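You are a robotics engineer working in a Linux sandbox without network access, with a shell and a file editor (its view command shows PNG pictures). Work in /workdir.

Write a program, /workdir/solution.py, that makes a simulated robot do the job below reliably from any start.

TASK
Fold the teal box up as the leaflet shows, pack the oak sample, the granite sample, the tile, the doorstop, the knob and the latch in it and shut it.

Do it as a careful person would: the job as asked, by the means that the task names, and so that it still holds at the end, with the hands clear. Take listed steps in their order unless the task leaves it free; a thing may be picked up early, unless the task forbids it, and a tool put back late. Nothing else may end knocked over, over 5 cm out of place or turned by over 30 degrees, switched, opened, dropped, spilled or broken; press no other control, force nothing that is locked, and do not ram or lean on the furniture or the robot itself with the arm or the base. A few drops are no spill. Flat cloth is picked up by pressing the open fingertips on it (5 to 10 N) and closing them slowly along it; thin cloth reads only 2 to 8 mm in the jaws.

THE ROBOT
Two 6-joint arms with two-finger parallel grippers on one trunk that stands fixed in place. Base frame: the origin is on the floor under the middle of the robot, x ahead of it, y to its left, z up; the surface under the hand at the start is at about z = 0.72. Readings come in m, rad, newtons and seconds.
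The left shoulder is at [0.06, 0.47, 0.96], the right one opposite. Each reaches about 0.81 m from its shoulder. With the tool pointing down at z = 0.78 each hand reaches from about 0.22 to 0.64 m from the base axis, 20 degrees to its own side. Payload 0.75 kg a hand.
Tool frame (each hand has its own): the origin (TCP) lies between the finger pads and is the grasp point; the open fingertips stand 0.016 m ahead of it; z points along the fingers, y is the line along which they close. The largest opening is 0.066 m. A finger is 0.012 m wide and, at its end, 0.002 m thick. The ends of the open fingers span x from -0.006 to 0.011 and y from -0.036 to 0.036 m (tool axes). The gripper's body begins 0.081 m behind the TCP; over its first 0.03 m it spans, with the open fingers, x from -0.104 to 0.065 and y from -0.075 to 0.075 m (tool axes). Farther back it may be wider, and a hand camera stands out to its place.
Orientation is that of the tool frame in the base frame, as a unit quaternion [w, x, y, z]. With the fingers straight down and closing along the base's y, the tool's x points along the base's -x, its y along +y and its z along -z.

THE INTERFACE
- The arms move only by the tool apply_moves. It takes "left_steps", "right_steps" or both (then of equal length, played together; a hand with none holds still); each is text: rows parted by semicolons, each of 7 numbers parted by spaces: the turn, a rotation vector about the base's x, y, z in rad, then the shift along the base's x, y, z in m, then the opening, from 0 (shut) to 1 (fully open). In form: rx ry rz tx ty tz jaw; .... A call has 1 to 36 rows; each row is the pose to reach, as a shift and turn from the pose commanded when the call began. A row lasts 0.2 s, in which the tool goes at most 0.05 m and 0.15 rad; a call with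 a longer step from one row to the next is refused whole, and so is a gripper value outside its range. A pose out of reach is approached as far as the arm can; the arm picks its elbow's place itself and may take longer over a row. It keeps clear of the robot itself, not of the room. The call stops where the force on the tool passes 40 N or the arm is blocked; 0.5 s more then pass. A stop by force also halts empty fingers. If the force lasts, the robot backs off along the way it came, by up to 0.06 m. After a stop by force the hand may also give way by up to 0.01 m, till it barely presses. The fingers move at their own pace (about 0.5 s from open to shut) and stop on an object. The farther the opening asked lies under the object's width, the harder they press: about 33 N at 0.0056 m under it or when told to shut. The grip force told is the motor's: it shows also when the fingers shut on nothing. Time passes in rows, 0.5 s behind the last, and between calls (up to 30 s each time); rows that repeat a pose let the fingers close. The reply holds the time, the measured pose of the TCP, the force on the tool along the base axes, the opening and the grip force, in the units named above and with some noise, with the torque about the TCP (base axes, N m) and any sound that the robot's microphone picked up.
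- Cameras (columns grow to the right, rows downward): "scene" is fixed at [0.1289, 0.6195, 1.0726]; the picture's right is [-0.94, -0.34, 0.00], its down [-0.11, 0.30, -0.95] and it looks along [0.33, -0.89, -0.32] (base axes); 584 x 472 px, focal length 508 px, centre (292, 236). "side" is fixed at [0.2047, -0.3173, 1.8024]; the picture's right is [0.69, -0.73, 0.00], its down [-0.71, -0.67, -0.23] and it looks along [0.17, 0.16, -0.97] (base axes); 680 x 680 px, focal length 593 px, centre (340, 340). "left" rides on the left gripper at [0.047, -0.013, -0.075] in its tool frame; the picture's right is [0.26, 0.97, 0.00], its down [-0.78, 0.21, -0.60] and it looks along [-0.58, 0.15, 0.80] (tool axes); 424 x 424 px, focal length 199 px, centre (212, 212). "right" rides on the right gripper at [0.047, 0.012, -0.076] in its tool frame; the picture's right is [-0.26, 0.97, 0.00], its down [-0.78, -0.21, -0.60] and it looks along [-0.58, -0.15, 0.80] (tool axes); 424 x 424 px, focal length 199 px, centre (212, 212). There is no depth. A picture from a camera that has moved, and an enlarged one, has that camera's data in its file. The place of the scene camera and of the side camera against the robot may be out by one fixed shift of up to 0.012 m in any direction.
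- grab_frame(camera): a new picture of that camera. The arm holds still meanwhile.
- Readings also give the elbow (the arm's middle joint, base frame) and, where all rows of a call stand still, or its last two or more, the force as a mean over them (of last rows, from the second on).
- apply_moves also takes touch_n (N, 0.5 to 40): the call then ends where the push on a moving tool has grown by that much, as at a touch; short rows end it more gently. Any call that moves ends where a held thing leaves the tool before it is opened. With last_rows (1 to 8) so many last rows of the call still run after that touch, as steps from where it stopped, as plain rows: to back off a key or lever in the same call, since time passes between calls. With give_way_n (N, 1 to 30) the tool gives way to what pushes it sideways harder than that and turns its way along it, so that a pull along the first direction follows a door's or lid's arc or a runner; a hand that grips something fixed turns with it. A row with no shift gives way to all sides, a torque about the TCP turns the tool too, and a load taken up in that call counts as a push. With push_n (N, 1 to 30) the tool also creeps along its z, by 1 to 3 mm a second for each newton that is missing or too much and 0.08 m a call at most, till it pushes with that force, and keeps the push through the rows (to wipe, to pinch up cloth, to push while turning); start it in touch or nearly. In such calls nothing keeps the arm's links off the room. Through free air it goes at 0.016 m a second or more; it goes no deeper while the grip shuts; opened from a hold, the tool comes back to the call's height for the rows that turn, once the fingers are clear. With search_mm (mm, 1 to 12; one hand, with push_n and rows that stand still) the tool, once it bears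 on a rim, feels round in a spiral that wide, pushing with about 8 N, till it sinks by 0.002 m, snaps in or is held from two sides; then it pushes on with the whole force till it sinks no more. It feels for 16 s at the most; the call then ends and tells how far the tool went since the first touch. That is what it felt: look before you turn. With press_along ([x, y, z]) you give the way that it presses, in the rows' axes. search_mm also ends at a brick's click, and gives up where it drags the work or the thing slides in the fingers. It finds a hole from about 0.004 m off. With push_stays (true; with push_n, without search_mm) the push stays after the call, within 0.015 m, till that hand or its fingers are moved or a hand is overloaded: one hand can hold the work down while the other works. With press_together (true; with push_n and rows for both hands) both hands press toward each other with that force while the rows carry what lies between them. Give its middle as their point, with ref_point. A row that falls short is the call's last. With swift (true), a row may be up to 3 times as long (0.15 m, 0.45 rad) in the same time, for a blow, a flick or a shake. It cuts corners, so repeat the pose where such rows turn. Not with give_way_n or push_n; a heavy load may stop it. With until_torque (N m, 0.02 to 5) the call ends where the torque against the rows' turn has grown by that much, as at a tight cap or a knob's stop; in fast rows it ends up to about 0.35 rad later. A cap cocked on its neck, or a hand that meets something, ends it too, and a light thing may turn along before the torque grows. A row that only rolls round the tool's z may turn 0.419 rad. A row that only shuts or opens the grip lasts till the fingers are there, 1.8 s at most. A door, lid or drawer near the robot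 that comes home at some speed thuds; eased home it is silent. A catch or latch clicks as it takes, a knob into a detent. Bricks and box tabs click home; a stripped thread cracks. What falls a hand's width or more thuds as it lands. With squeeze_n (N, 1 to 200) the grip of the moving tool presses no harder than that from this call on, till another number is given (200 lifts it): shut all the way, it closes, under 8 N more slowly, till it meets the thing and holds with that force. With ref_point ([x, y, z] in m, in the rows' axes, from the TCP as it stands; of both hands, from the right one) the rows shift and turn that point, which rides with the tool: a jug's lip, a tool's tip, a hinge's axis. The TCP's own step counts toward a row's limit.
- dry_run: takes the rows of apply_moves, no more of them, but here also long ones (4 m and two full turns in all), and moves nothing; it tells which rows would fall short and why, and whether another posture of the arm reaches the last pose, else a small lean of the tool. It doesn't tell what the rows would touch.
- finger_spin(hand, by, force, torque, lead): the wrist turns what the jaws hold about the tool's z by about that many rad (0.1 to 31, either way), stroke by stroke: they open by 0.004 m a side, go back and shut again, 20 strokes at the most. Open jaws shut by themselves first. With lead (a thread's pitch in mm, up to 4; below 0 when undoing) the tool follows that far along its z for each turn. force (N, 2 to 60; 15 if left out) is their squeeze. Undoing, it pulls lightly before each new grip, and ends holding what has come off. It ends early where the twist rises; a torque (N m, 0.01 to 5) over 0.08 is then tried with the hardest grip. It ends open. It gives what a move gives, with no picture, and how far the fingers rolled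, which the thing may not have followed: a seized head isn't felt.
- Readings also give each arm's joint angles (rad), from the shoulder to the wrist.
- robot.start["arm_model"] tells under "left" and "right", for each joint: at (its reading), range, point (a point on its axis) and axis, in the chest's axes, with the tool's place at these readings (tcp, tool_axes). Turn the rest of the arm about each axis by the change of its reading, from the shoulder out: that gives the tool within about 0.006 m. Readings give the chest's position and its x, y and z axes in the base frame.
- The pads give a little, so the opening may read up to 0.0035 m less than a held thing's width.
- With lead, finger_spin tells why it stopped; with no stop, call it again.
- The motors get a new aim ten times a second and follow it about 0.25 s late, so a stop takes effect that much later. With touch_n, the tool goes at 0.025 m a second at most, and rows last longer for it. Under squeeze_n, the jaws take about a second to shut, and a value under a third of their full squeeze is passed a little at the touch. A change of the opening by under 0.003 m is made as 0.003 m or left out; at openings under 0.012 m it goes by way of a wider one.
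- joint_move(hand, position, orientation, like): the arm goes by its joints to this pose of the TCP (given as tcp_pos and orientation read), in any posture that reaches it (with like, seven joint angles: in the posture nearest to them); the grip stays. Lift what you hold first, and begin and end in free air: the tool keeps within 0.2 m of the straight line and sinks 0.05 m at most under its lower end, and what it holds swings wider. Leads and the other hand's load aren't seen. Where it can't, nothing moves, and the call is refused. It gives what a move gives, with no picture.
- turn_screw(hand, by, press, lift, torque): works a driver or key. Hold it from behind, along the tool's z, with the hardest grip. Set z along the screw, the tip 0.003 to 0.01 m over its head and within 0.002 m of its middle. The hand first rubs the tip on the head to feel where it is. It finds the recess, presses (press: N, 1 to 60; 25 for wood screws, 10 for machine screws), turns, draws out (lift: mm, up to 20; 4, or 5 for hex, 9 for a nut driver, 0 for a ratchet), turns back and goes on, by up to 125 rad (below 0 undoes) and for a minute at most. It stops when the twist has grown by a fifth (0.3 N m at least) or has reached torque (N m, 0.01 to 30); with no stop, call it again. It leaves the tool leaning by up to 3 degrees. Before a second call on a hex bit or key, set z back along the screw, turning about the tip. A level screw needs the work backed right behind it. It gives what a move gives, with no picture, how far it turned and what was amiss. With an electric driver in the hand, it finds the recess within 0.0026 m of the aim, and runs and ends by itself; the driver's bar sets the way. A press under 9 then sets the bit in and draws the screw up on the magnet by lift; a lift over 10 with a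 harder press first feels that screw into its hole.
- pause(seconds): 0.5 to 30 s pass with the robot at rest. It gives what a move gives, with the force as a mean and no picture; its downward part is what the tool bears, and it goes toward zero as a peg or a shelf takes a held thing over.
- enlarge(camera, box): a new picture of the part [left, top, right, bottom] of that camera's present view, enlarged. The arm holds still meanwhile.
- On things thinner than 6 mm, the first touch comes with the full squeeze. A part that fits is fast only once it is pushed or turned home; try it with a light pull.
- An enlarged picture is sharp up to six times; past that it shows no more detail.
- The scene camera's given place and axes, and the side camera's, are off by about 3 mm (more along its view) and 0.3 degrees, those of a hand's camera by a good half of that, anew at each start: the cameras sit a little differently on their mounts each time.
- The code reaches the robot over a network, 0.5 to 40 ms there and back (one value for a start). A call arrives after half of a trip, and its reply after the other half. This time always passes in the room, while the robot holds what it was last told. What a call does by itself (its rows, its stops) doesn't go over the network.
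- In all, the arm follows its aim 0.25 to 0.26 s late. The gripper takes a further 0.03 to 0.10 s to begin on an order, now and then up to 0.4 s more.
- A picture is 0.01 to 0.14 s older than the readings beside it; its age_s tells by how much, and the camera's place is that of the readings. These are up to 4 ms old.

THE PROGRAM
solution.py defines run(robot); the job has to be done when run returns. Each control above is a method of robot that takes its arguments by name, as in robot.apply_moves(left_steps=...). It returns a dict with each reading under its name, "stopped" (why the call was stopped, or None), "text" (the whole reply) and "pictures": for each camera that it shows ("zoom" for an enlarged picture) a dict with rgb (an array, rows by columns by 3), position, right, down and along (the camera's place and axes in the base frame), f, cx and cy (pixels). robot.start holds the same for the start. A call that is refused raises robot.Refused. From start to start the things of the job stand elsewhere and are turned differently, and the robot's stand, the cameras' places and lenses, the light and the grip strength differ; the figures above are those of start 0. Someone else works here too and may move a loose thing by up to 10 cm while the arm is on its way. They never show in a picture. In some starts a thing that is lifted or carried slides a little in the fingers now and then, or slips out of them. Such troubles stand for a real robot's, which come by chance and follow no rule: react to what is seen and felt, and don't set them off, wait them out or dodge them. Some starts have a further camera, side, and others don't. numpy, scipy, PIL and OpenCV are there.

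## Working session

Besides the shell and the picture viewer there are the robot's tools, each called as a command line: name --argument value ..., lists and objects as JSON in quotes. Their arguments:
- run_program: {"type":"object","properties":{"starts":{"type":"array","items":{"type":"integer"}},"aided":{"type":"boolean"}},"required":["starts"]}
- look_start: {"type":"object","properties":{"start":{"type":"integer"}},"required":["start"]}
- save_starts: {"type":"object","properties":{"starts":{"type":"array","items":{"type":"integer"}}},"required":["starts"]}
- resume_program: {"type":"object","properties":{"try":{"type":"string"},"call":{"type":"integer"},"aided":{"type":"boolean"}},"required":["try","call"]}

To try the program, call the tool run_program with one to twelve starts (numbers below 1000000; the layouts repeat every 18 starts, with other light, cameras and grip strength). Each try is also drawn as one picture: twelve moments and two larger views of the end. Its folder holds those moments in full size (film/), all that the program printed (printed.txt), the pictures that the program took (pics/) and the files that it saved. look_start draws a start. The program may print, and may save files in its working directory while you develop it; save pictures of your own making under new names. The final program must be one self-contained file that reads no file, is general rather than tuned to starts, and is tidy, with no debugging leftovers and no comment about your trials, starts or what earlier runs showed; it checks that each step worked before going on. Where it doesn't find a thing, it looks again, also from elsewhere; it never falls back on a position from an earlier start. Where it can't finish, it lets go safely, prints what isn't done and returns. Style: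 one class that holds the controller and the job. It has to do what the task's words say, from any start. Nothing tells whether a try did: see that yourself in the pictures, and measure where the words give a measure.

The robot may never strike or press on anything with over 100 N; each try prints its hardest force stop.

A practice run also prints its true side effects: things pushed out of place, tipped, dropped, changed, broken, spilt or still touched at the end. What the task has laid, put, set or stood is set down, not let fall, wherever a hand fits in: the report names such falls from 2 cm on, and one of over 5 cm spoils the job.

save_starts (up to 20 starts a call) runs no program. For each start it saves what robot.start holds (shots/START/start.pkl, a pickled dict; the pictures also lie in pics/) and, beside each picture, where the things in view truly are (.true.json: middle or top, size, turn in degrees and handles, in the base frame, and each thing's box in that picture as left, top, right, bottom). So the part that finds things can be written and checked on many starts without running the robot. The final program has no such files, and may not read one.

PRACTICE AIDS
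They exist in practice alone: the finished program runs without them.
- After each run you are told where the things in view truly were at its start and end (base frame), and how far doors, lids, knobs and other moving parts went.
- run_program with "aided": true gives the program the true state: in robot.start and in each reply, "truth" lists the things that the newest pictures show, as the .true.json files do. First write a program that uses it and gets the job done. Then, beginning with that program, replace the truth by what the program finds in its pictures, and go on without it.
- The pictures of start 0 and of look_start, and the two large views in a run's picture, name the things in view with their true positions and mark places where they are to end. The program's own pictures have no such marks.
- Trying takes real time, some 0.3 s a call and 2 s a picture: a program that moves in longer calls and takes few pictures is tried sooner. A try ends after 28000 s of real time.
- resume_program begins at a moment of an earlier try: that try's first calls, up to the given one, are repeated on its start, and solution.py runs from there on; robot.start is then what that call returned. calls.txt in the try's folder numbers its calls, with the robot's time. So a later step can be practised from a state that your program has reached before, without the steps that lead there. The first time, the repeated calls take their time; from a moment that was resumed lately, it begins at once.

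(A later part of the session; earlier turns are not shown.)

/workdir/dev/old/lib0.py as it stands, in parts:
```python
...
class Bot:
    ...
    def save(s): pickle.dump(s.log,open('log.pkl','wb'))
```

```bash
cd /workdir/dev; cat c.py
```

```text
class Slip(Exception):
    """A step went otherwise than it should; it can be tried again."""


class OutOfReach(Slip):
    """A hand did not get to where it should."""


class Stuck(Exception):
    """The job cannot go on."""


class BoxPacker:
    """Folds the mailer box, packs it and shuts it, going by what the cameras on the hands see."""

    # ------------------------------------------------------------ driving the arms
    def __init__(self, robot):
        self.robot = robot
        self.arms = {hand: SimpleNamespace(errors=np.zeros(12), offset=np.zeros(6), way=np.zeros(6), trim=np.zeros((2, 6)),
                                           push=np.zeros(3), roll=ROLLS[0], jaw=OPEN) for hand in HANDS}
        self.place = vec(0, 0, 0)
        self.bends = dict.fromkeys(PANELS, 0.0)
        self.leaflet = on_table((NEAREST_LEAFLET, 0, 0)) @ np.diag((1, 9, 1, 1))
        self.table = None
        self.things = {}
        self.packed = {}
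        self.unset = set()  # things that were lifted and not set down again
        self.tilts = {}  # for things that do not lie flat, their frame against that of a flat one
        self.tries = collections.Counter()
        self.attempt = 0
        self.clicks = 0
        self.squared = False
        self.doubts = []
        self.handling = False
        self.read(robot.start)
        for hand in HANDS:
            self.lose_track(hand)

    @property
    def box(self):
        return on_table(self.place)

    @property
    def locked(self):
        return self.clicks >= 2 and self.bends['front'] > 75

    def height(self, **bends):
        return max(rim_points({**self.bends, **bends})[:, 2].max(), 25)

    def read(self, reply):
        self.clicks += sum(line.count('click') for line in reply.get('text', '').splitlines() if line.startswith('heard'))
        for hand, arm in self.arms.items():
            if hand + '_tcp_pos' in reply:
                arm.q = np.delete(reply[hand + '_joint angles'], 2) * JOINT_SIGN[hand]
                arm.width, arm.force = reply[hand + '_width'] * 1000, reply[hand + '_force']
        return reply

    def hand(self, hand):
        """Where a hand is, in the base frame."""
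        return forward(hand, self.arms[hand].q + self.arms[hand].offset)

    def aim(self, hand):
        return forward(hand, self.arms[hand].want + self.arms[hand].offset)

    def lose_track(self, hand):
        """After a stop, an arm's command is only known to lie near its reading."""
        arm = self.arms[hand]
        arm.command, arm.want = forward(hand, arm.q) @ inverse(TIPS), arm.q
        arm.push, arm.lost = np.zeros(3), True

    def reset(self, hand, q):
        """Go by the joints to a posture, so that the command is known again."""
        arm, tcp = self.arms[hand], forward(hand, q) @ inverse(TIPS)
        before = arm.q
        reply = self.read(self.robot.joint_move(
            hand=hand, position=list(tcp[:3, 3] / 1000), like=list(np.insert(q * JOINT_SIGN[hand], 2, 0)),
            orientation=list(np.roll(Rotation.from_matrix(tcp[:3, :3]).as_quat(), 1))))
        self.lose_track(hand)
        if reply['stopped']:
            raise Slip(reply['stopped'])
        arm.command, arm.way, arm.lost = tcp, np.sign(arm.q - before), False

    def lead(self, hand, q):
        """How far the command has to lead the joints, against their friction and the wanted push."""
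        arm, frames, rates = self.arms[hand], chain(hand, q), joint_rates(hand, q)
        points, tips, along = frames[:6, :3, 3], frames[6, :3, 3], frames[6, :3, 2]
        weight = 1.2 * points[2] + 0.9 * (tips - 215 * along) + 1.1 * (tips - 125 * along) - 3.2 * points[1]
        load = -np.cross(rates[1, 3:], weight)[2] / 1040
        rising = vec(2.2, -4.5 * load, 1, 3.5, 3, 3) / 1000 + arm.trim[0]
        falling = vec(-2.2, -29.5 * load, -13, -2.5, -5, -4) / 1000 + arm.trim[1]
        return (rising * (1 + arm.way) + falling * (1 - arm.way)) / 2 + rates[:, :3] @ arm.push / JOINT_STIFFNESS

    def command(self, hand, q):
        arm = self.arms[hand]
        arm.way = np.clip(arm.way + (q - arm.want) / 0.0007, -1, 1)
        arm.want = q
        return forward(hand, q + self.lead(hand, q)) @ inverse(TIPS)

    def send(self, hand, commands, **options):
        """Play commanded frames of the TCP; tells whether one of them was out of reach."""
        arm, rows, short = self.arms[hand], [], False
        last = arm.command
        for command in commands:
            distance, angle = gap(last, command)
            count = int(max(distance / 48, angle / 8.2)) + 1
            rows += [blend(last, command, (i + 1) / count) for i in range(count)]
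            last = command
        for i in range(0, len(rows), 36):
            text = '; '.join(' '.join('%.5f' % value for value in (
                *turn_between(arm.command, row), *(row - arm.command)[:3, 3] / 1000, arm.jaw / OPEN))
                for row in rows[i:i + 36])
            reply = self.read(self.robot.apply_moves(**{hand + '_steps': text}, **options))
            arm.command = rows[i:i + 36][-1]
            short |= 'out of reach' in reply['text']
            if reply['stopped']:
                for either in HANDS:
                    self.lose_track(either)
                raise Slip(reply['stopped'])
        arm.lost |= short
        return short

    def move(self, hand, path, step=30.0, twist=6.0, push=None, settle=False, frame=None):
        """Take a hand through frames given in the box's frame; `push` is the force to end with."""
        arm = self.arms[hand]
        last, goals = self.aim(hand), []
        for goal in (self.box if frame is None else frame) @ np.reshape(path, (-1, 4, 4)) @ arm.roll:
            distance, angle = gap(last, goal)
            count = int(max(distance / step, angle / twist)) + 1
            goals += [blend(last, goal, (i + 1) / count) for i in range(count)]
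            last = goal
        pushes = [arm.push] * len(goals)
        if push is not None:
            push = self.box[:3, :3] @ (vec(0, 0, -push) if np.isscalar(push) else vec(*push))
            goals += goals[-1:] * (3 - len(goals))
            pushes = np.linspace(arm.push, push, len(goals) + 1)[1:]
        commands = []
        for goal, arm.push in zip(goals, pushes):
            q = follow(hand, goal, arm.want + arm.offset) - arm.offset
            for between in np.linspace(arm.want, q, int(np.abs(q - arm.want).max() / 0.18) + 2)[1:]:
                commands.append(self.command(hand, between))
        if self.send(hand, commands) and gap(self.hand(hand), self.aim(hand))[0] > 10:
            self.lose_track(hand)
            raise OutOfReach('a pose was out of reach')
        if settle:
            self.settle(hand)

    def settle(self, hand):
        """Work off what is left between a free hand and its aim."""
        arm = self.arms[hand]
        for tries in range(3):
            distance, angle = gap(self.hand(hand), self.aim(hand))
            if distance < 1.2 and angle < 0.8 or tries == 2 and distance < 3:
                return
            if distance > 18 or distance > 7 and arm.force @ (self.hand(hand) - self.aim(hand))[:3, 3] > 14 * distance:
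                raise Slip('the %s hand met something on its way' % hand)
            error = arm.want - arm.q
            large = np.abs(error) > vec(1, 0.8, 1, 2.5, 2, 4) / 1000
            gain = np.where(error * arm.way > 0, 0.9, 0.5)
            arm.trim[(arm.way < 0) * 1, np.arange(6)] += np.clip(error, -0.008, 0.008) * large * gain
            arm.trim = np.clip(arm.trim, -0.012, 0.012)
            arm.way = np.where(large, np.sign(error), arm.way)
            self.send(hand, [self.command(hand, arm.want)])

    def press(self, hand, frame, newtons):
        """Press a hand down at a frame, till about this force is felt."""
        push = newtons / 4
        for _ in range(3):
            self.move(hand, frame, push=push)
            missing = newtons - self.arms[hand].force[2]
            if missing < 3:
                return
            push = min(push + 0.8 * missing, 30)

    def jaws(self, hand, width, squeeze=200):
        arm = self.arms[hand]
        arm.jaw = min(width, OPEN)
        self.send(hand, [arm.command], squeeze_n=squeeze)
        return arm.width

    def grip(self, hand, least, most, squeeze=200):
        """Shut the jaws on something that should be this thick."""
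        if not least < self.jaws(hand, 0, squeeze) < most:
            raise Slip('the %s hand holds %.1f mm' % (hand, self.arms[hand].width))

    def wait(self, seconds):
        self.read(self.robot.pause(seconds=seconds))

    def glide(self, hand, postures):
        if len(postures):
            self.send(hand, [self.command(hand, q - self.arms[hand].offset) for q in postures])

    def rise(self, hand, height):
        arm = self.arms[hand]
        arm.push = np.zeros(3)
        self.glide(hand, lift(hand, arm.want + arm.offset, height)[1:])

    def travel(self, hand, goal):
        """By the joints to a posture in the air, in an arc that is high enough to pass the box and the leaflet."""
        arm = self.arms[hand]
        if arm.lost:
            self.lose_track(hand)
            with contextlib.suppress(self.robot.Refused):
                self.reset(hand, arm.q - vec(0, 0.03, 0, 0, 0, 0))
        start = arm.want + arm.offset
        shares = np.linspace(0, 1, int(np.abs(goal - start).max() / 0.13) + 2)
        for arc in (0, 0.08, 0.16, 0.28, 0.4):
            path = start + np.outer(shares, goal - start)
            path[:, 1] -= arc * np.minimum(2 * np.sin(np.pi * shares), 1)
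            points = apply(np.array([forward(hand, q) for q in path]), np.r_[HAND_HULL, [(0, 0, 10)]])
            margins = np.minimum(points[..., 2] - TABLE - self.height(), self.clearance(points)).min(1)
            if np.all(margins > np.minimum(np.interp(shares, (0, 1), margins[[0, -1]]) - 4, 25)):
                break
        self.glide(hand, path[1:])
        if arm.lost or np.abs(arm.q - arm.want).max() > 0.4:
            self.reset(hand, arm.want)

    def choose_posture(self, hand, path, rolls):
        """The roll of the hand and the posture to begin a path in: roomy all along, and near the present one."""
        paths = np.array([path @ roll for roll in rolls])
        rooms, firsts = self.rooms(hand, paths), backward(hand, paths[:, 0])
        if rooms.max() < -8:
            raise Slip('there is no room for the %s hand' % hand)
        scores = np.minimum(rooms, 18) - np.abs(firsts - self.arms[hand].q).sum(-1)
        wrist, roll = np.unravel_index(scores.argmax(), scores.shape)
        return rolls[roll], firsts[wrist, roll]

    def approach(self, hand, path, width, frame=None, rolls=ROLLS, height=None):
        """Bring a hand from above to the first frame of a path."""
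        arm, height = self.arms[hand], height or self.height() + 45
        roll, posture = self.choose_posture(hand, (self.box if frame is None else frame) @ np.array(path), rolls)
        self.rise(hand, height)
        arm.roll, arm.jaw = roll, min(width, OPEN)
        descent = lift(hand, posture, height)[::-1]
        self.travel(hand, descent[0])
        self.glide(hand, descent[1:])

    def park(self, hand):
        spot = shift(300, 420 if hand == 'left' else -420, 1020)
        if gap(self.hand(hand), spot)[0] > 20:
            self.approach(hand, [spot @ DOWN], OPEN, BASE)

    def let_go(self):
        """Loosen both hands from whatever they touch and draw them back; one that holds the box down goes last."""
        for hand, arm in sorted(self.arms.items(), key=lambda item: -item[1].width):
            for _ in range(3):
                try:
                    if self.hand(hand)[2, 3] < TABLE + 260:
                        if arm.jaw < 0.9 * arm.width - 0.7:
                            self.jaws(hand, arm.width + 16)
                        away = shift(z=10) @ self.aim(hand) @ shift(z=-45)
                        if self.room(hand, away[None], ROLLS[:1]) > -5:
                            self.move(hand, away @ arm.roll, push=0, frame=BASE)
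                        self.rise(hand, self.height() + 60)
                    break
                except Slip:
                    continue

    # ------------------------------------------------------------ finding room
    def clearance(self, points):
        """Distance of points from the leaflet, which leans back from its foot."""
        ahead, aside, height = np.moveaxis(apply(inverse(self.leaflet), points), -1, 0)
        return np.maximum(0.8 * (0.73 * height - ahead), np.maximum(np.abs(aside) - 215, height - 270))

    def rooms(self, hand, paths):
        """Least margin of paths (..., n, 4, 4) to the joints' limits, the robot's plate, the leaflet and the table.

        The first axis tells which way the wrist is bent. A nearly straight wrist rolls fast and feels false forces."""
        q = np.unwrap(backward(hand, paths), axis=-2) - self.arms[hand].offset
        joints = np.minimum(q - JOINT_LOW, JOINT_HIGH - q) * vec(100, 250, 80, 150, 100, 150)
        joints[..., 3::2] *= np.minimum(np.abs(q[..., 4:5]), 0.7)
        joints[..., 4] = np.minimum(joints[..., 4], 55 * np.abs(q[..., 4]) + 1)
        swing = np.abs(np.diff(q[..., 3], prepend=q[..., :1, 3])).max(-1)
        points = apply(paths, HAND_HULL)
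        around = np.minimum(self.clearance(points), points[..., 2] - TABLE + 5).min((-1, -2))
        rooms = np.minimum(np.minimum(joints.min((-1, -2)), 25 * (2 - swing)), around)
        near = (rooms > -15) & (points[..., 0].min((-1, -2)) < PLATE_FRONT + 45)
        x, _, z = np.moveaxis(apply(forward(hand, q[near]), OPEN_HULL), -1, 0)  # the robot goes by its own readings
        rooms[near] = np.minimum(rooms[near], np.maximum(x - PLATE_FRONT, z - PLATE_TOP).min((-1, -2)) + 4)
        return rooms

    def room(self, hand, paths, rolls=ROLLS):
        return np.max([self.rooms(hand, paths @ roll) for roll in rolls], (0, 1))

    def in_tray(self, place):
        return np.abs(apply(inverse(self.box), vec(*place[:2], TABLE))[:2]).max() < 96

    def gaps_to(self, places, points):
        """How far the low parts of the box, at these places, stay from points of the table (last axis)."""
        rim = rim_points(self.bends)
        local = apply(inverse(on_table(places)), np.insert(points, 2, TABLE, 1))[..., :2]
        apart = cKDTree(rim[rim[:, 2] < 35, :2]).query(local, distance_upper_bound=220)[0]
        return np.where(np.abs(local).max(-1) < 100, 0, apart)

    def box_room(self, places, support=(), berth=0.0):
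        """Least margin of the box at these places to what is around it, beyond a berth for the things.

        The floor and the panels named need the table under them."""
        frames = on_table(places)
        points = apply(frames, rim_points(self.bends))
        room = np.minimum(self.clearance(points), np.where(points[..., 2] > TABLE + 30, points[..., 0] - PLATE_FRONT, 99)).min(-1)
        for name, place in self.things.items():
            if not self.in_tray(place):
                room = np.minimum(room, self.gaps_to(places, place[None, :2])[:, 0] - KINDS[name].radius - berth)
        corners = np.concatenate([PANELS[name].outline for name in ('floor', *support)])
        return np.minimum(room, within(self.table, apply(frames, np.insert(corners, 2, 0, 1))).min(-1) + 15)

    def room_for(self, places, needs, support=(), berth=0.0):
        """Least margin at each place of the box, for these (hand, path) needs."""
        room = self.box_room(places, support, berth)
        for hand, path in needs:
            good = room > -15
            room[good] = np.minimum(room[good], self.room(hand, on_table(places[good])[:, None] @ np.array(path)))
        return room

    def handles(self):
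        """Grips on the side walls to slide the box by: the wall, the hand's angle, and the place along the wall.

        The hand leans outward, so that it leaves a wall at the outer end of its play, clear of the lid's wings."""
        raised = self.bends['back'] + self.bends['lid']
        sides = sorted((side for side in SIDES if self.bends[side] > RAISED), key=lambda side: self.bends[side] < 60)
        keys = [(side, np.clip(self.bends[side], 65, 82), ahead * PANELS[side].hinge[1, 1])
                for side in sides for ahead in (0, -45, 45) if raised < 78 + ahead / 2]
        return {key: facing(PANELS[key[0]].hinge, key[1], HANDLE, key[2]) for key in keys}

    @contextlib.contextmanager
    def holding_side(self, key, onward):
        """The right hand has a side wall by one of its handles meanwhile."""
        side, angle, along = key
        handle = self.handles()[key]
        self.watch()
        self.take_flap(side, angle, 49, HANDLE, onward, along)
        yield
        self.jaws('right', 22)
        self.move('right', handle @ shift(z=-50))
        self.survey({side: max(self.bends[side], 32)})

    def routes(self, place):
        """Ways for the box to a place: straight, or with one part of the change made first or last."""
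        for first in ((0.5, 0.5, 0.5), (1, 0, 0), (0, 1, 0), (1, 1, 0), (0, 0, 1), (1, 0, 1), (0, 1, 1)):
            corners = (self.place, self.place + (place - self.place) * first, place)
            yield np.concatenate([np.linspace(a, b, int(np.abs((b - a) * (1, 1, 3)).max() / 20) + 2)
                                  for a, b in zip(corners, corners[1:])])

    def plan_slide(self, needs, support, handles, berth=0.0):
        """The route and the handle that give these needs the most room; no route if the box stands well enough."""
        plan = SimpleNamespace(route=None, room=self.room_for(self.place[None], needs, support, berth)[0])
        if plan.room > 8.5 or not handles:
            return plan
        places = grid_of(range(270, 561, 10), range(-680, 61, 20), range(-56, 57, 8))
        rooms = np.concatenate([self.room_for(part, needs, support, berth) for part in np.array_split(places, 8)])
        scores = np.minimum(rooms, 28) - np.linalg.norm((places - self.place) * (1, 1, 3), axis=1) / 80
        best = plan.room + (5 if plan.room > 0 else 3)
        for i in np.argsort(-scores)[:60]:
            for route in self.routes(places[i]):
                if scores[i] <= best:
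                    return plan
                passing = self.box_room(route, (), berth)
                score = scores[i] + 3 * min(passing.min() - min(passing[0], 6) + 1, 0)
                for key, handle in handles.items() if score > best else ():
                    path = on_table(route) @ handle
                    path = np.r_[path[:1] @ shift(z=-50), path, path[-1:] @ shift(z=-50)]
                    room = self.room('right', path)
                    carried = min(score, 3 * room)
                    if carried > best and room > -4:
                        best, plan = carried, SimpleNamespace(route=route, room=rooms[i] + carried - scores[i], key=key,
                                                              handle=handle, path=inverse(self.box) @ path[1:-1])
        return plan

    def slide(self, plan):
        """Slide the box along a route, by the handle that the right hand holds."""
        route = plan.route + np.linspace(self.place - plan.route[0], 0, len(plan.route))
        frames = on_table(route) @ plan.handle
        step, twist = (10, 3) if self.packed else (21, 7)
        try:
            self.move('right', shift(z=1) @ frames, step=step, twist=twist, frame=BASE)
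            self.place = route[-1]
        except OutOfReach:
            self.place = route[max(np.argmin([gap(frame, self.hand('right'))[0] for frame in frames]) - 1, 0)]
        self.move('right', plan.handle)

    def make_room(self, needs, support=(), clearing=True, berth=0.0):
        """Slide the box to where the hands can do what comes next; things that lie in its way are set aside."""
        for _ in range(2):
            plan = self.plan_slide(needs, support, self.handles(), berth)
            if plan.room < 6 and self.things and clearing:
                free = self.plan_slide(needs, support, self.handles(), berth=-np.inf)
                if free.route is not None and free.room > plan.room + 4:
                    self.clear_way(free.route)
                    plan = self.plan_slide(needs, support, self.handles())
            if plan.route is None:
                return
            riding = {name: self.to_box(place) for name, place in self.things.items() if self.in_tray(place)}
            with self.holding_side(plan.key, plan.path):
                self.slide(plan)
            self.things.update({name: self.from_box(spot) for name, spot in riding.items()})
            if self.room_for(self.place[None], needs, support)[0] > 1:
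                return
```

View /workdir/runs/115_start207/film.png

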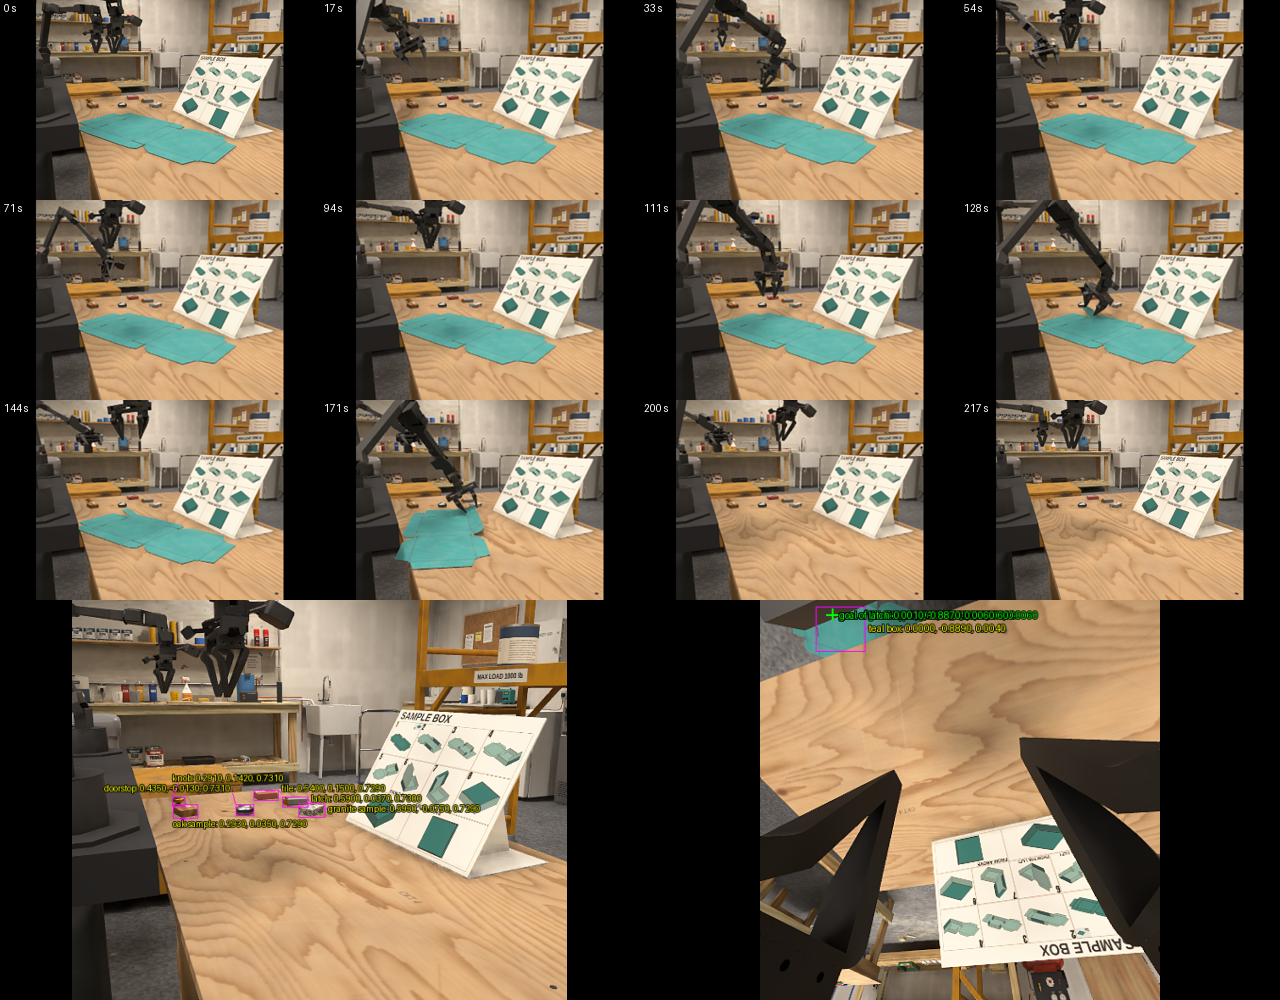

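```bash
cd /workdir/dev; cat j.py; ls ../runs/115_start207/film ../runs/115_start207/pics | head -150 | tr '\n' ' '; cat rb.py
```

```text
    # ------------------------------------------------------------ folding
    def take_hold(self, path, opening, hand='right'):
        """Come to the first frame of a path, look, and go on to the second; `path` gives the frames afresh."""
        self.approach(hand, path(), opening)
        self.glance(hand)
        self.move(hand, path()[:2], step=15, settle=True)
        return path()

    def hold_down(self, hand, path):
        self.approach(hand, path, 0)
        self.move(hand, shift(z=8) @ path[-1], settle=True)
        self.press(hand, path[-1], 20)

    @staticmethod
    def ear_pinch(ear, angle, width, height=0.0):
        """The inner fingertip stands just behind an ear's hinge, the outer one beyond the ear's end."""
        inward = -5 * np.sign(PANELS[ear].hinge[0, 1] * PANELS[ear].hinge[0, 3])
        return facing(PANELS[ear].hinge @ shift(-3.2, inward, CARD / 2 + height), angle, 0, off=width / 2)

    def pinch_path(self, ear):
        return [self.ear_pinch(ear, 87.6, 63, 45)] + [self.ear_pinch(ear, angle, 60) for angle in sweep(88, 138)]

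    def handiest_ear(self, ears):
        def room(ear):
            corners = apply(self.box, np.insert(PANELS[ear].outline, 2, 0, 1))
            return min(self.room('right', self.box @ self.pinch_path(ear)), within(self.table, corners).min() + 10, 30) \
                - 4 * self.tries['tip ear', (ear,), 0]
        return max(ears, key=room)

    def tip_ear(self, ear):
        """Tip a flat ear up by its end edge, so that it can be taken hold of."""
        arm = self.arms['right']
        self.make_room([('right', self.pinch_path(ear))], (ear,))
        self.approach('right', self.pinch_path(ear), OPEN)
        self.glance('right')
        level = (87.4, 88.8, 86.0, 87.4)[self.attempt % 4]  # the arm's true tilt is not known that well
        self.move('right', self.ear_pinch(ear, level, 64, 5), settle=True)
        self.move('right', self.ear_pinch(ear, level, 64), push=8)
        try:
            if self.jaws('right', 0, squeeze=7) > 52:
                self.move('right', self.ear_pinch(ear, 93, arm.width), twist=0.5, push=16)
            for angle, push in ((102, None), (120, None), (138, None), (138, 2)):
                if arm.width > 45:
                    self.move('right', self.ear_pinch(ear, angle, arm.width), twist=2.4, push=push)
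            if arm.width <= 45:
                raise Slip('the ear slid out from between the fingers')
        except Slip:  # a slanting finger that opens on the card would pierce it
            self.move('right', shift(z=16) @ self.aim('right') @ arm.roll, step=6, push=0, frame=BASE)
            raise
        self.jaws('right', arm.width + 3.5)
        self.move('right', self.ear_pinch(ear, 138, OPEN, 2), push=0)
        self.jaws('right', OPEN)
        self.move('right', [self.ear_pinch(ear, 110, OPEN, height) for height in (4, 45)])

    def ear_edges(self, ear, angle, height=0.0, outward=0.0):
        """The fingers lie against the long edges of a tipped ear, whose side wall stands at `angle`.

        They reach only a little below the ear, or a tip would wedge in the slit beside it."""
        hinge = PANELS[PANELS[ear].parent].hinge
        along = 126 * np.sign(hinge[1, 1] * PANELS[ear].hinge[1, 3])
        height += np.clip(28 * np.tan(np.radians(self.bends[ear])) - 4.8, 4.5, 7.5) + min(angle / 12, 2.5)
        return facing(hinge @ turn('y', -angle) @ shift(25.4 + outward, along, height), 90, 0)

    @staticmethod
    def wall_path(side, first=65, top=140):
        hinge = PANELS[side].hinge
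        return [facing(hinge, first, 74, off=22)] + [facing(hinge, angle, 26) for angle in sweep(first, top)]

    def raise_side(self, ear):
        """Hold a tipped ear by its edges, take the blank to where there is room, and turn the side wall up a little."""
        side, lifting = PANELS[ear].parent, [self.ear_edges(ear, angle) for angle in sweep(0, 56)]
        plan = self.plan_slide([('right', lifting), ('right', self.wall_path(side))], (), {ear: lifting[0]})
        onward = [*plan.path, *plan.path[-1] @ inverse(lifting[0]) @ lifting] if plan.route is not None else lifting
        self.take_hold(lambda: [self.ear_edges(ear, 0, 45), lifting[0], *onward], 60)
        self.grip('right', 36, 48, squeeze=25)
        if plan.route is not None:
            self.slide(plan)
        self.move('right', lifting)
        self.wait(5)
        self.move('right', [self.ear_edges(ear, angle) for angle in sweep(46, 28)])
        self.jaws('right', 49)
        self.arms['right'].jaw = 58
        self.move('right', [self.ear_edges(ear, 28, 10, 3), self.ear_edges(ear, 28, 60, 3)], step=12)

    def take_flap(self, name, angle, length, radius, path, along=0.0):
        """Shut the jaws on a flap's faces, `radius` from its hinge; the hand may point more steeply than the flap lies."""
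        hinge, slant = PANELS[name].hinge, np.radians(angle - self.bends[name])
        out = (radius - 3 * np.sin(slant)) * np.cos(slant)
        outer, inner = length * np.sin(slant) + CARD / 2, out * np.tan(slant) - CARD / 2
        off = (outer + inner) / 2
        self.take_hold(lambda: [facing(hinge, angle, reach, along, off) for reach in (length + 25, out)] + list(path),
                       max(outer - inner + 10, 26))
        self.grip('right', 1.5, 26)
        self.move('right', facing(hinge, angle, radius, along), step=6)
        if self.arms['right'].width < 1.2:
            raise Slip('the %s has slid out of the fingers' % name)

    def stand_side(self, side):
        """Bend a side wall far past upright and hold it there, so that it springs back to about upright."""
        hinge, first = PANELS[side].hinge, max(65, self.bends[side])
        top = 140 if max(self.bends[ear] for ear in EARS if PANELS[ear].parent == side) < 50 else 92  # ears meet the floor
        path = self.wall_path(side, first, top)
        self.make_room([('right', path)])
        self.take_flap(side, first, 49, 26, path[1:])
        self.move('right', path[1:])
        self.wait(20)
        self.move('right', [facing(hinge, angle, 26) for angle in sweep(top, 82)])
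        self.jaws('right', 22)
        self.move('right', facing(hinge, 82, 74))

    def ear_grip(self, ear, angle, out=42.0, depth=14.0):
        """The hand comes down along the hinge of an upright ear and has it between the fingers."""
        hinge = crease(ear, self.bends)
        up = np.sign(hinge[2, 1])
        return hinge @ turn('y', -angle) @ shift(out, up * (21.7 - depth), 0) @ turn('x', 90 * up)

    def ear_path(self, ear):
        rest = self.bends[ear]
        return [self.ear_grip(ear, rest, depth=-35)] + [self.ear_grip(ear, angle) for angle in sweep(rest, 158)]

    def turn_ears(self, *ears):
        """Turn the ears of one side wall in, while the left hand holds the front flap down."""
        tips = shift(-55 if ears[0][-1] == '+' else 55, 183, CARD) @ turn('x', -35) @ DOWN @ turn('z', 90)
        hold = [shift(z=40) @ tips, tips]
        self.make_room([('left', hold)] + [('right', self.ear_path(ear)) for ear in ears], ('front', 'inner'))
        self.hold_down('left', hold)
        for ear in ears:
            side = PANELS[ear].parent
            path = self.take_hold(lambda: self.ear_path(ear), 24)
            self.grip('right', 1.5, 9)
            self.move('right', path[2:], twist=8)
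            self.wait(15)
            self.bends[side] = 88.0  # the ear draws its wall upright, from where that springs back a little
            self.move('right', [self.ear_grip(ear, angle) for angle in sweep(146, 90)], twist=8)
            self.jaws('right', 16)
            self.move('right', self.ear_grip(ear, 90, depth=-30))
            self.bends.update({ear: 89.0, side: 82.0})
        self.move('left', hold[0], push=0)

    @staticmethod
    def tipping(wall, grip, top):
        """A path that comes to a grip on the tray and tips the tray over a wall's hinge."""
        hinge = PANELS[wall].hinge
        return [grip @ shift(z=-55)] + [hinge @ turn('y', angle) @ inverse(hinge) @ grip for angle in sweep(0, top)]

    def tip_tray(self, path, newtons, seconds, opening):
        """The table bends the flat wall that the tray is tipped over, which then stands off it."""
        self.move('right', path[2:], push=newtons)
        self.wait(seconds)
        self.move('right', path[:0:-1], push=0)
        self.jaws('right', opening)
        self.move('right', path[0])

    def start_front(self):
        def path():
            return self.tipping('front', self.ear_grip('front ear-', self.bends['front ear-'], 32, 28), 50)
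        self.make_room([('right', path())], ('front',))
        frames = self.take_hold(path, 22)
        self.grip('right', 1.5, 9)
        self.tip_tray(frames, 10, 10, 16)

    def raise_front(self):
        """Take the whole front flap deep between the fingers and bring the front wall upright."""
        hinge = PANELS['front'].hinge
        path = [facing(hinge, angle, 34) for angle in sweep(45, 90)]
        self.make_room([('right', [facing(hinge, 45, 120, off=24)] + path)])
        straight = np.clip(1 - (self.bends['rim'] + self.bends['inner'] - 5) / (45 - self.bends['front']), 0, 1)
        self.take_flap('front', 45, 49 + 45 * straight, 33 + 10 * straight, path)  # a bent flap lets the fingers in deeper
        self.jaws('right', 10)
        self.move('right', path[0], step=6)
        self.grip('right', 1.2, 6)
        self.move('right', path)
        self.wait(15)
        self.move('right', [facing(hinge, angle, 34) for angle in sweep(90, 50)])
        self.jaws('right', 30)
        self.move('right', facing(hinge, 50, 125))

    @staticmethod
    def rim_grip(front, rim, out=1.3):
        """The fingertips lie on the narrow rim, and the fingers keep the inner wall in line with it."""
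        return facing(crease('rim', {'front': front}), rim, out)

    def curl_path(self):
        """The grip begins too deep, since the card slides out till the crease is at the fingertips, but never in."""
        front, rim = self.bends['front'], self.bends['rim']
        return [self.rim_grip(front, rim, 85), self.rim_grip(front - 1, rim, -3)] \
            + [self.rim_grip(front - 6, angle) for angle in sweep(rim, 146 - front)]

    def curl_rim(self):
        """Bend the crease at the front wall's top, while the wall is kept low."""
        self.make_room([('right', self.curl_path())])
        path = self.take_hold(self.curl_path, 26)
        front = self.bends['front']
        self.check_box('right')
        self.grip('right', 1.5, 9)
        self.move('right', path[2:], push=5)
        self.wait(10)
        self.move('right', [self.rim_grip(front - 3, angle) for angle in sweep(141 - front, 50)], push=0)
        self.jaws('right', 24)
        self.move('right', self.rim_grip(front - 3, 50, 85))

    @staticmethod
    def astride(y, z, lean, width):
        """The fingers stand astride the front wall, the outer one's tip at y and z."""
        return facing(shift(0, y, z) @ turn('z', 90), 90 - lean, 0, off=-width / 2)

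    def roll_in(self):
        """The right hand holds the floor down; the left one stands the front wall up and rolls its top over the ears."""
        tips = shift(0, -42, CARD) @ turn('x', 28) @ DOWN
        hold = [shift(z=60) @ tips, tips]
        path = [self.astride(*key[:4]) for key in ROLLING]
        self.make_room([('left', path), ('right', hold)])
        self.hold_down('right', hold)
        self.approach('left', path, 50)
        self.glance('left')
        for frame, (*_, width, push) in zip(path[1:], ROLLING[1:]):
            self.arms['left'].jaw = width
            if not self.rub('left', frame, push) or frame is path[-3]:
                self.press('right', tips, 20 if width > 30 else 11)  # toward the end the wall levers the floor up
        self.seat_tabs('left')
        self.move('right', hold[0], push=0)

    def seat_tabs(self, hand):
        """Squeeze the front wall's layers together, so that the tabs get over their slots, and stroke them down."""
        for _ in range(3):
            width = self.jaws(hand, 0)
            if width < 9.6:
                break
            self.jaws(hand, width + 5)  # rocking the fingers lifts the tabs, which scrape on the floor
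            self.rub(hand, self.astride(103.5, 15, -6, width + 4), 0)
            self.jaws(hand, 0)
            self.rub(hand, self.astride(103, 17, 5, (width + 9) / 2), 0)
        for height in (12, 7):
            self.jaws(hand, 0)
            self.jaws(hand, 0, squeeze=6)
            self.rub(hand, self.astride(103, height, 0, 9), 8)
            if self.clicks >= 2:
                break
        self.rub(hand, self.astride(103, 12, 0, 9), 0)
        self.jaws(hand, 24, squeeze=6)
        self.move(hand, self.astride(110, 90, 0, 24))

    def rub(self, hand, frame, push):
        """Move with the card between the fingers; the robot stops short of the end if the card gives way."""
        try:
            self.move(hand, frame, step=10, twist=4, push=push)
        except Slip as trouble:
            if 'left the tool' not in str(trouble):
                raise
            arm = self.arms[hand]
            arm.way = vec(0, -1, -1, 0, 0, 0)  # such a stop leaves the arm hanging below its command
            arm.command = self.command(hand, arm.q)
            return False
        return True

    @staticmethod
    def front_grip(height=26.0):
        return facing(shift(0, 98.1, CARD / 2) @ turn('z', 90), 90, height)

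    def lock_front(self):
        """Press the front wall's top down square and its tabs home; if they haven't clicked by then, seat them anew."""
        press = [self.front_grip(height) @ turn('z', 90) for height in (75, 51)]
        pinch = [self.front_grip(80), self.front_grip(18)]
        hand = max(HANDS, key=lambda hand: self.room_for(self.place[None], [(hand, press), (hand, pinch)])[0])
        self.make_room([(hand, press), (hand, pinch)])
        self.park(HANDS[hand == 'left'])
        self.approach(hand, press, OPEN)
        self.glance(hand)
        self.move(hand, shift(z=8) @ press[1], settle=True)
        self.press(hand, press[1], 22 if self.locked else 25)
        self.squared = self.locked
        self.move(hand, press[0], push=0)
        if not self.locked:
            self.take_hold(lambda: pinch, 46, hand=hand)
            self.seat_tabs(hand)

    def start_back(self):
        path = self.tipping('back', self.front_grip(), 75)
        self.make_room([('right', path)], ('back',))
        self.take_hold(lambda: path, 30)
        self.grip('right', 5, 11)
        self.squared = False
        self.tip_tray(path, 5, 5, 30)
../runs/115_start207/film: 00_0s.png 01_17s.png 02_33s.png 03_54s.png 04_71s.png 05_94s.png 06_111s.png 07_128s.png 08_144s.png 09_171s.png 10_200s.png 11_217s.png  ../runs/115_start207/pics: 000_left.json 000_left.png 000_right.json 000_right.png 000_scene.json 000_scene.png 000_side.json 000_side.png 006_right.json 006_right.png 008_right.json 008_right.png 012_right.json 012_right.png 015_right.json 015_right.png 017_right.json 017_right.png 020_right.json 020_right.png 026_left.json 026_left.png 028_left.json 028_left.png 031_left.json 031_left.png 033_left.json 033_left.png 037_left.json 037_left.png 040_left.json 040_left.png 042_left.json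 042_left.png 046_left.json 046_left.png 052_left.json 052_left.png 054_left.json 054_left.png 056_left.json 056_left.png 060_right.json 060_right.png 082_right.json 082_right.png 083_zoom.json 083_zoom.png 086_right.json 086_right.png 104_right.json 104_right.png 105_zoom.json 105_zoom.png 109_right.json 109_right.png 110_left.json 110_left.png 114_right.json 114_right.png 115_left.json 115_left.png """belief of a final-build run, rebuilt from its calibration pictures"""
import sys; sys.argv=sys.argv[:1]
from fake import *
from PIL import Image
import os
def loadpic(f):
    j=json.load(open(f[:-4]+'.json')); j['rgb']=np.array(Image.open(f).convert('RGB')); return j
def rebuild(R,st):
    b=BoxPacker(Fake(st)); L=LAY[st%18]
    F=sorted((f for f in glob.glob(R+'/pics/*.png') if '/000_' not in f),key=lambda f:int(os.path.basename(f).split('_')[0]))
    hands=[f.split('_')[-1][:-4] for f in F]; k=hands.index('left'); n=hands.index('right',k)
    mounts={h:make_view(b.robot.start['pictures'][h],h,b.arms[h].q).mount for h in HANDS}
    queue=list(zip(F[:n],hands))
    def view(hand,part=None):
        f,h=queue.pop(0); assert h==hand,(f,hand)
        w=make_view(loadpic(f),h,b.arms[h].q); v=make_view(loadpic(f),h,nearest(backward(h,w.camera@inverse(mounts[h])),b.arms[h].q)); set_camera(v,b.arms[h].errors); return v
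    b.view=view; b.lead=lambda h,q:0; b.get_ready(); return b
```

```bash
cd /workdir/dev; python3 - <<'E'
from PIL import Image
R='/workdir/runs/115_start207/'
fs=['film/08_144s.png','film/09_171s.png','pics/082_right.png','pics/086_right.png','pics/104_right.png','pics/000_side.png']
ims=[Image.open(R+f).convert('RGB') for f in fs]
ims=[i.resize((int(i.width*480/i.height),480)) for i in ims]
W=max(sum(i.width for i in ims[:3]),sum(i.width for i in ims[3:]))
o=Image.new('RGB',(W,960))
for r in range(2):
    x=0
    for i in ims[3*r:3*r+3]:
        o.paste(i,(x,480*r)); x+=i.width
o.save('/tmp/a.png')
E
cat g.py | sed -n 1,140p
```

```text
"""Folds the teal mailer box as its leaflet shows, packs the six things in it and shuts it.

A model of the card blank is fitted to the hand cameras' pictures after every step. The bends that it shows
decide what is done next, so that a step which has not worked is done again.
"""
import collections
import contextlib
import itertools
from types import SimpleNamespace

import cv2
import numpy as np
from scipy.spatial import ConvexHull, cKDTree
from scipy.spatial.transform import Rotation

# Lengths are in mm and angles in degrees; joint angles alone are in radians.
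HANDS = ('left', 'right')
TABLE = 720.0
OPEN = 65.9
BASE = np.eye(4)
MOST_TRIES = 13


def vec(*values):
    return np.array(values, float)


def shift(x=0.0, y=0.0, z=0.0):
    frame = np.eye(4)
    frame[:3, 3] = x, y, z
    return frame


def spin(rotvec):
    frame = np.eye(4)
    frame[:3, :3] = Rotation.from_rotvec(rotvec).as_matrix()
    return frame


def turn(axis, degrees):
    """Turn about 'x', 'y' or 'z'; an array of angles gives an array of frames."""
    angle = np.radians(degrees)
    i, j = {'x': (1, 2), 'y': (2, 0), 'z': (0, 1)}[axis]
    frame = np.zeros(np.shape(angle) + (4, 4)) + np.eye(4)
    frame[..., i, i] = frame[..., j, j] = np.cos(angle)
    frame[..., j, i] = np.sin(angle)
    frame[..., i, j] = -np.sin(angle)
    return frame


def inverse(frame):
    return np.linalg.inv(frame)


def apply(frame, points):
    origin = frame[..., None, :3, 3] if np.ndim(points) > 1 else frame[..., :3, 3]
    return points @ np.swapaxes(frame[..., :3, :3], -1, -2) + origin


def turn_between(a, b):
    return Rotation.from_matrix(b[:3, :3] @ a[:3, :3].T).as_rotvec()


def gap(a, b):
    """Distance and angle between two frames."""
    return np.linalg.norm(b[:3, 3] - a[:3, 3]), np.degrees(np.linalg.norm(turn_between(a, b)))


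def blend(a, b, share):
    frame = spin(share * turn_between(a, b)) @ a
    frame[:3, 3] = a[:3, 3] + share * (b[:3, 3] - a[:3, 3])
    return frame


def sweep(first, last, step=10.0):
    return np.linspace(first, last, int(np.ceil(abs(last - first) / step)) + 1)


def grid_of(*ranges):
    return np.array(list(itertools.product(*ranges)), float)


def on_table(pose):
    """Frame of a place (x, y, yaw) on the table, or of an array of them."""
    pose = np.asarray(pose, float)
    frame = turn('z', pose[..., 2])
    frame[..., :2, 3] = pose[..., :2]
    frame[..., 2, 3] = TABLE
    return frame


# ---------------------------------------------------------------- the arms
# A hand's frame has the tool's axes and lies midway between the fingertips.
SHOULDER = {'left': vec(60, 470, 960), 'right': vec(60, -470, 960)}
JOINT_SIGN = {'left': vec(-1, 1, 1, -1, 1, -1), 'right': np.ones(6)}
JOINT_AXES = 'zyyzyz'
LINKS = ((0, 0, 0), (59.5, 0, 300), (0, 0, 300), (0, 0, 0), (0, 0, 0), (0, 0, 199.8))
JOINT_LOW = vec(-3.05, -1.81, 0.35, -3.05, -1.83, -3.05)
JOINT_HIGH = vec(3.05, 1.22, 3.10, 3.05, 2.19, 3.05)
JOINT_STIFFNESS = vec(150, 300, 230, 25, 170, 15) * 1000  # N mm per rad
TIPS = shift(2, 0, 15)
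DOWN = turn('y', 180)
ROLLS = (np.eye(4), turn('z', 180))
HAND_HULL = np.array(
    [(x, y, -65) for x in (-28, 28) for y in (-45, 45)]
    + [(x, y, z) for x in (-66, 63) for y in (-75, 75) for z in (-96, -126)]
    + [(-110, y, z) for y in (-30, 30) for z in (-100, -160)]
    + [(x, y, z) for x in (-35, 35) for y in (-35, 35) for z in (-155, -185, -215)], float)
OPEN_HULL = np.r_[HAND_HULL, [(0, side * (38 + 0.36 * back), -back) for side in (-1, 1) for back in (25, 45, 65, 85)]]
PLATE_FRONT, PLATE_TOP = 180.0, 833.0
NEAREST_LEAFLET = 540.0  # the hands keep short of this till the leaflet has been seen


def hand_gap(frames, width, points):
    """For each hand frame, how far the nearest of these points stays from the hand and from what its jaws close on."""
    x, y, z = np.moveaxis(apply(inverse(frames), points), -1, 0)
    y, back = np.abs(y), -z
    finger = np.maximum.reduce([np.abs(x) - 7 - 0.31 * back, y - width / 2 - 2 - 0.36 * back, z, back - 96])
    rail = np.maximum.reduce([np.abs(x) - 65, y - 75, 96 - back, back - 128])
    wrist = np.maximum.reduce([np.abs(x + 25) - 85, y - 35, 96 - back, back - 240])
    return np.minimum(finger, np.minimum(rail, wrist)).min(-1)


def chain(hand, q):
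    """Frames of the six joints and, last, of the hand."""
    frame, frames = shift(*SHOULDER[hand]), []
    for axis, angle, link in zip(JOINT_AXES, np.moveaxis(np.degrees(q), -1, 0), LINKS):
        frame = frame @ turn(axis, angle)
        frames.append(frame)
        frame = frame @ shift(*link)
    return np.array(frames + [frame @ TIPS])


def forward(hand, q):
    return chain(hand, q)[-1]


def backward(hand, frames):
    """Joint angles for hand frames, in both postures of the wrist (first axis)."""
    wrist = (frames @ inverse(shift(*LINKS[5]) @ TIPS))[..., :3, 3] - SHOULDER[hand]
```

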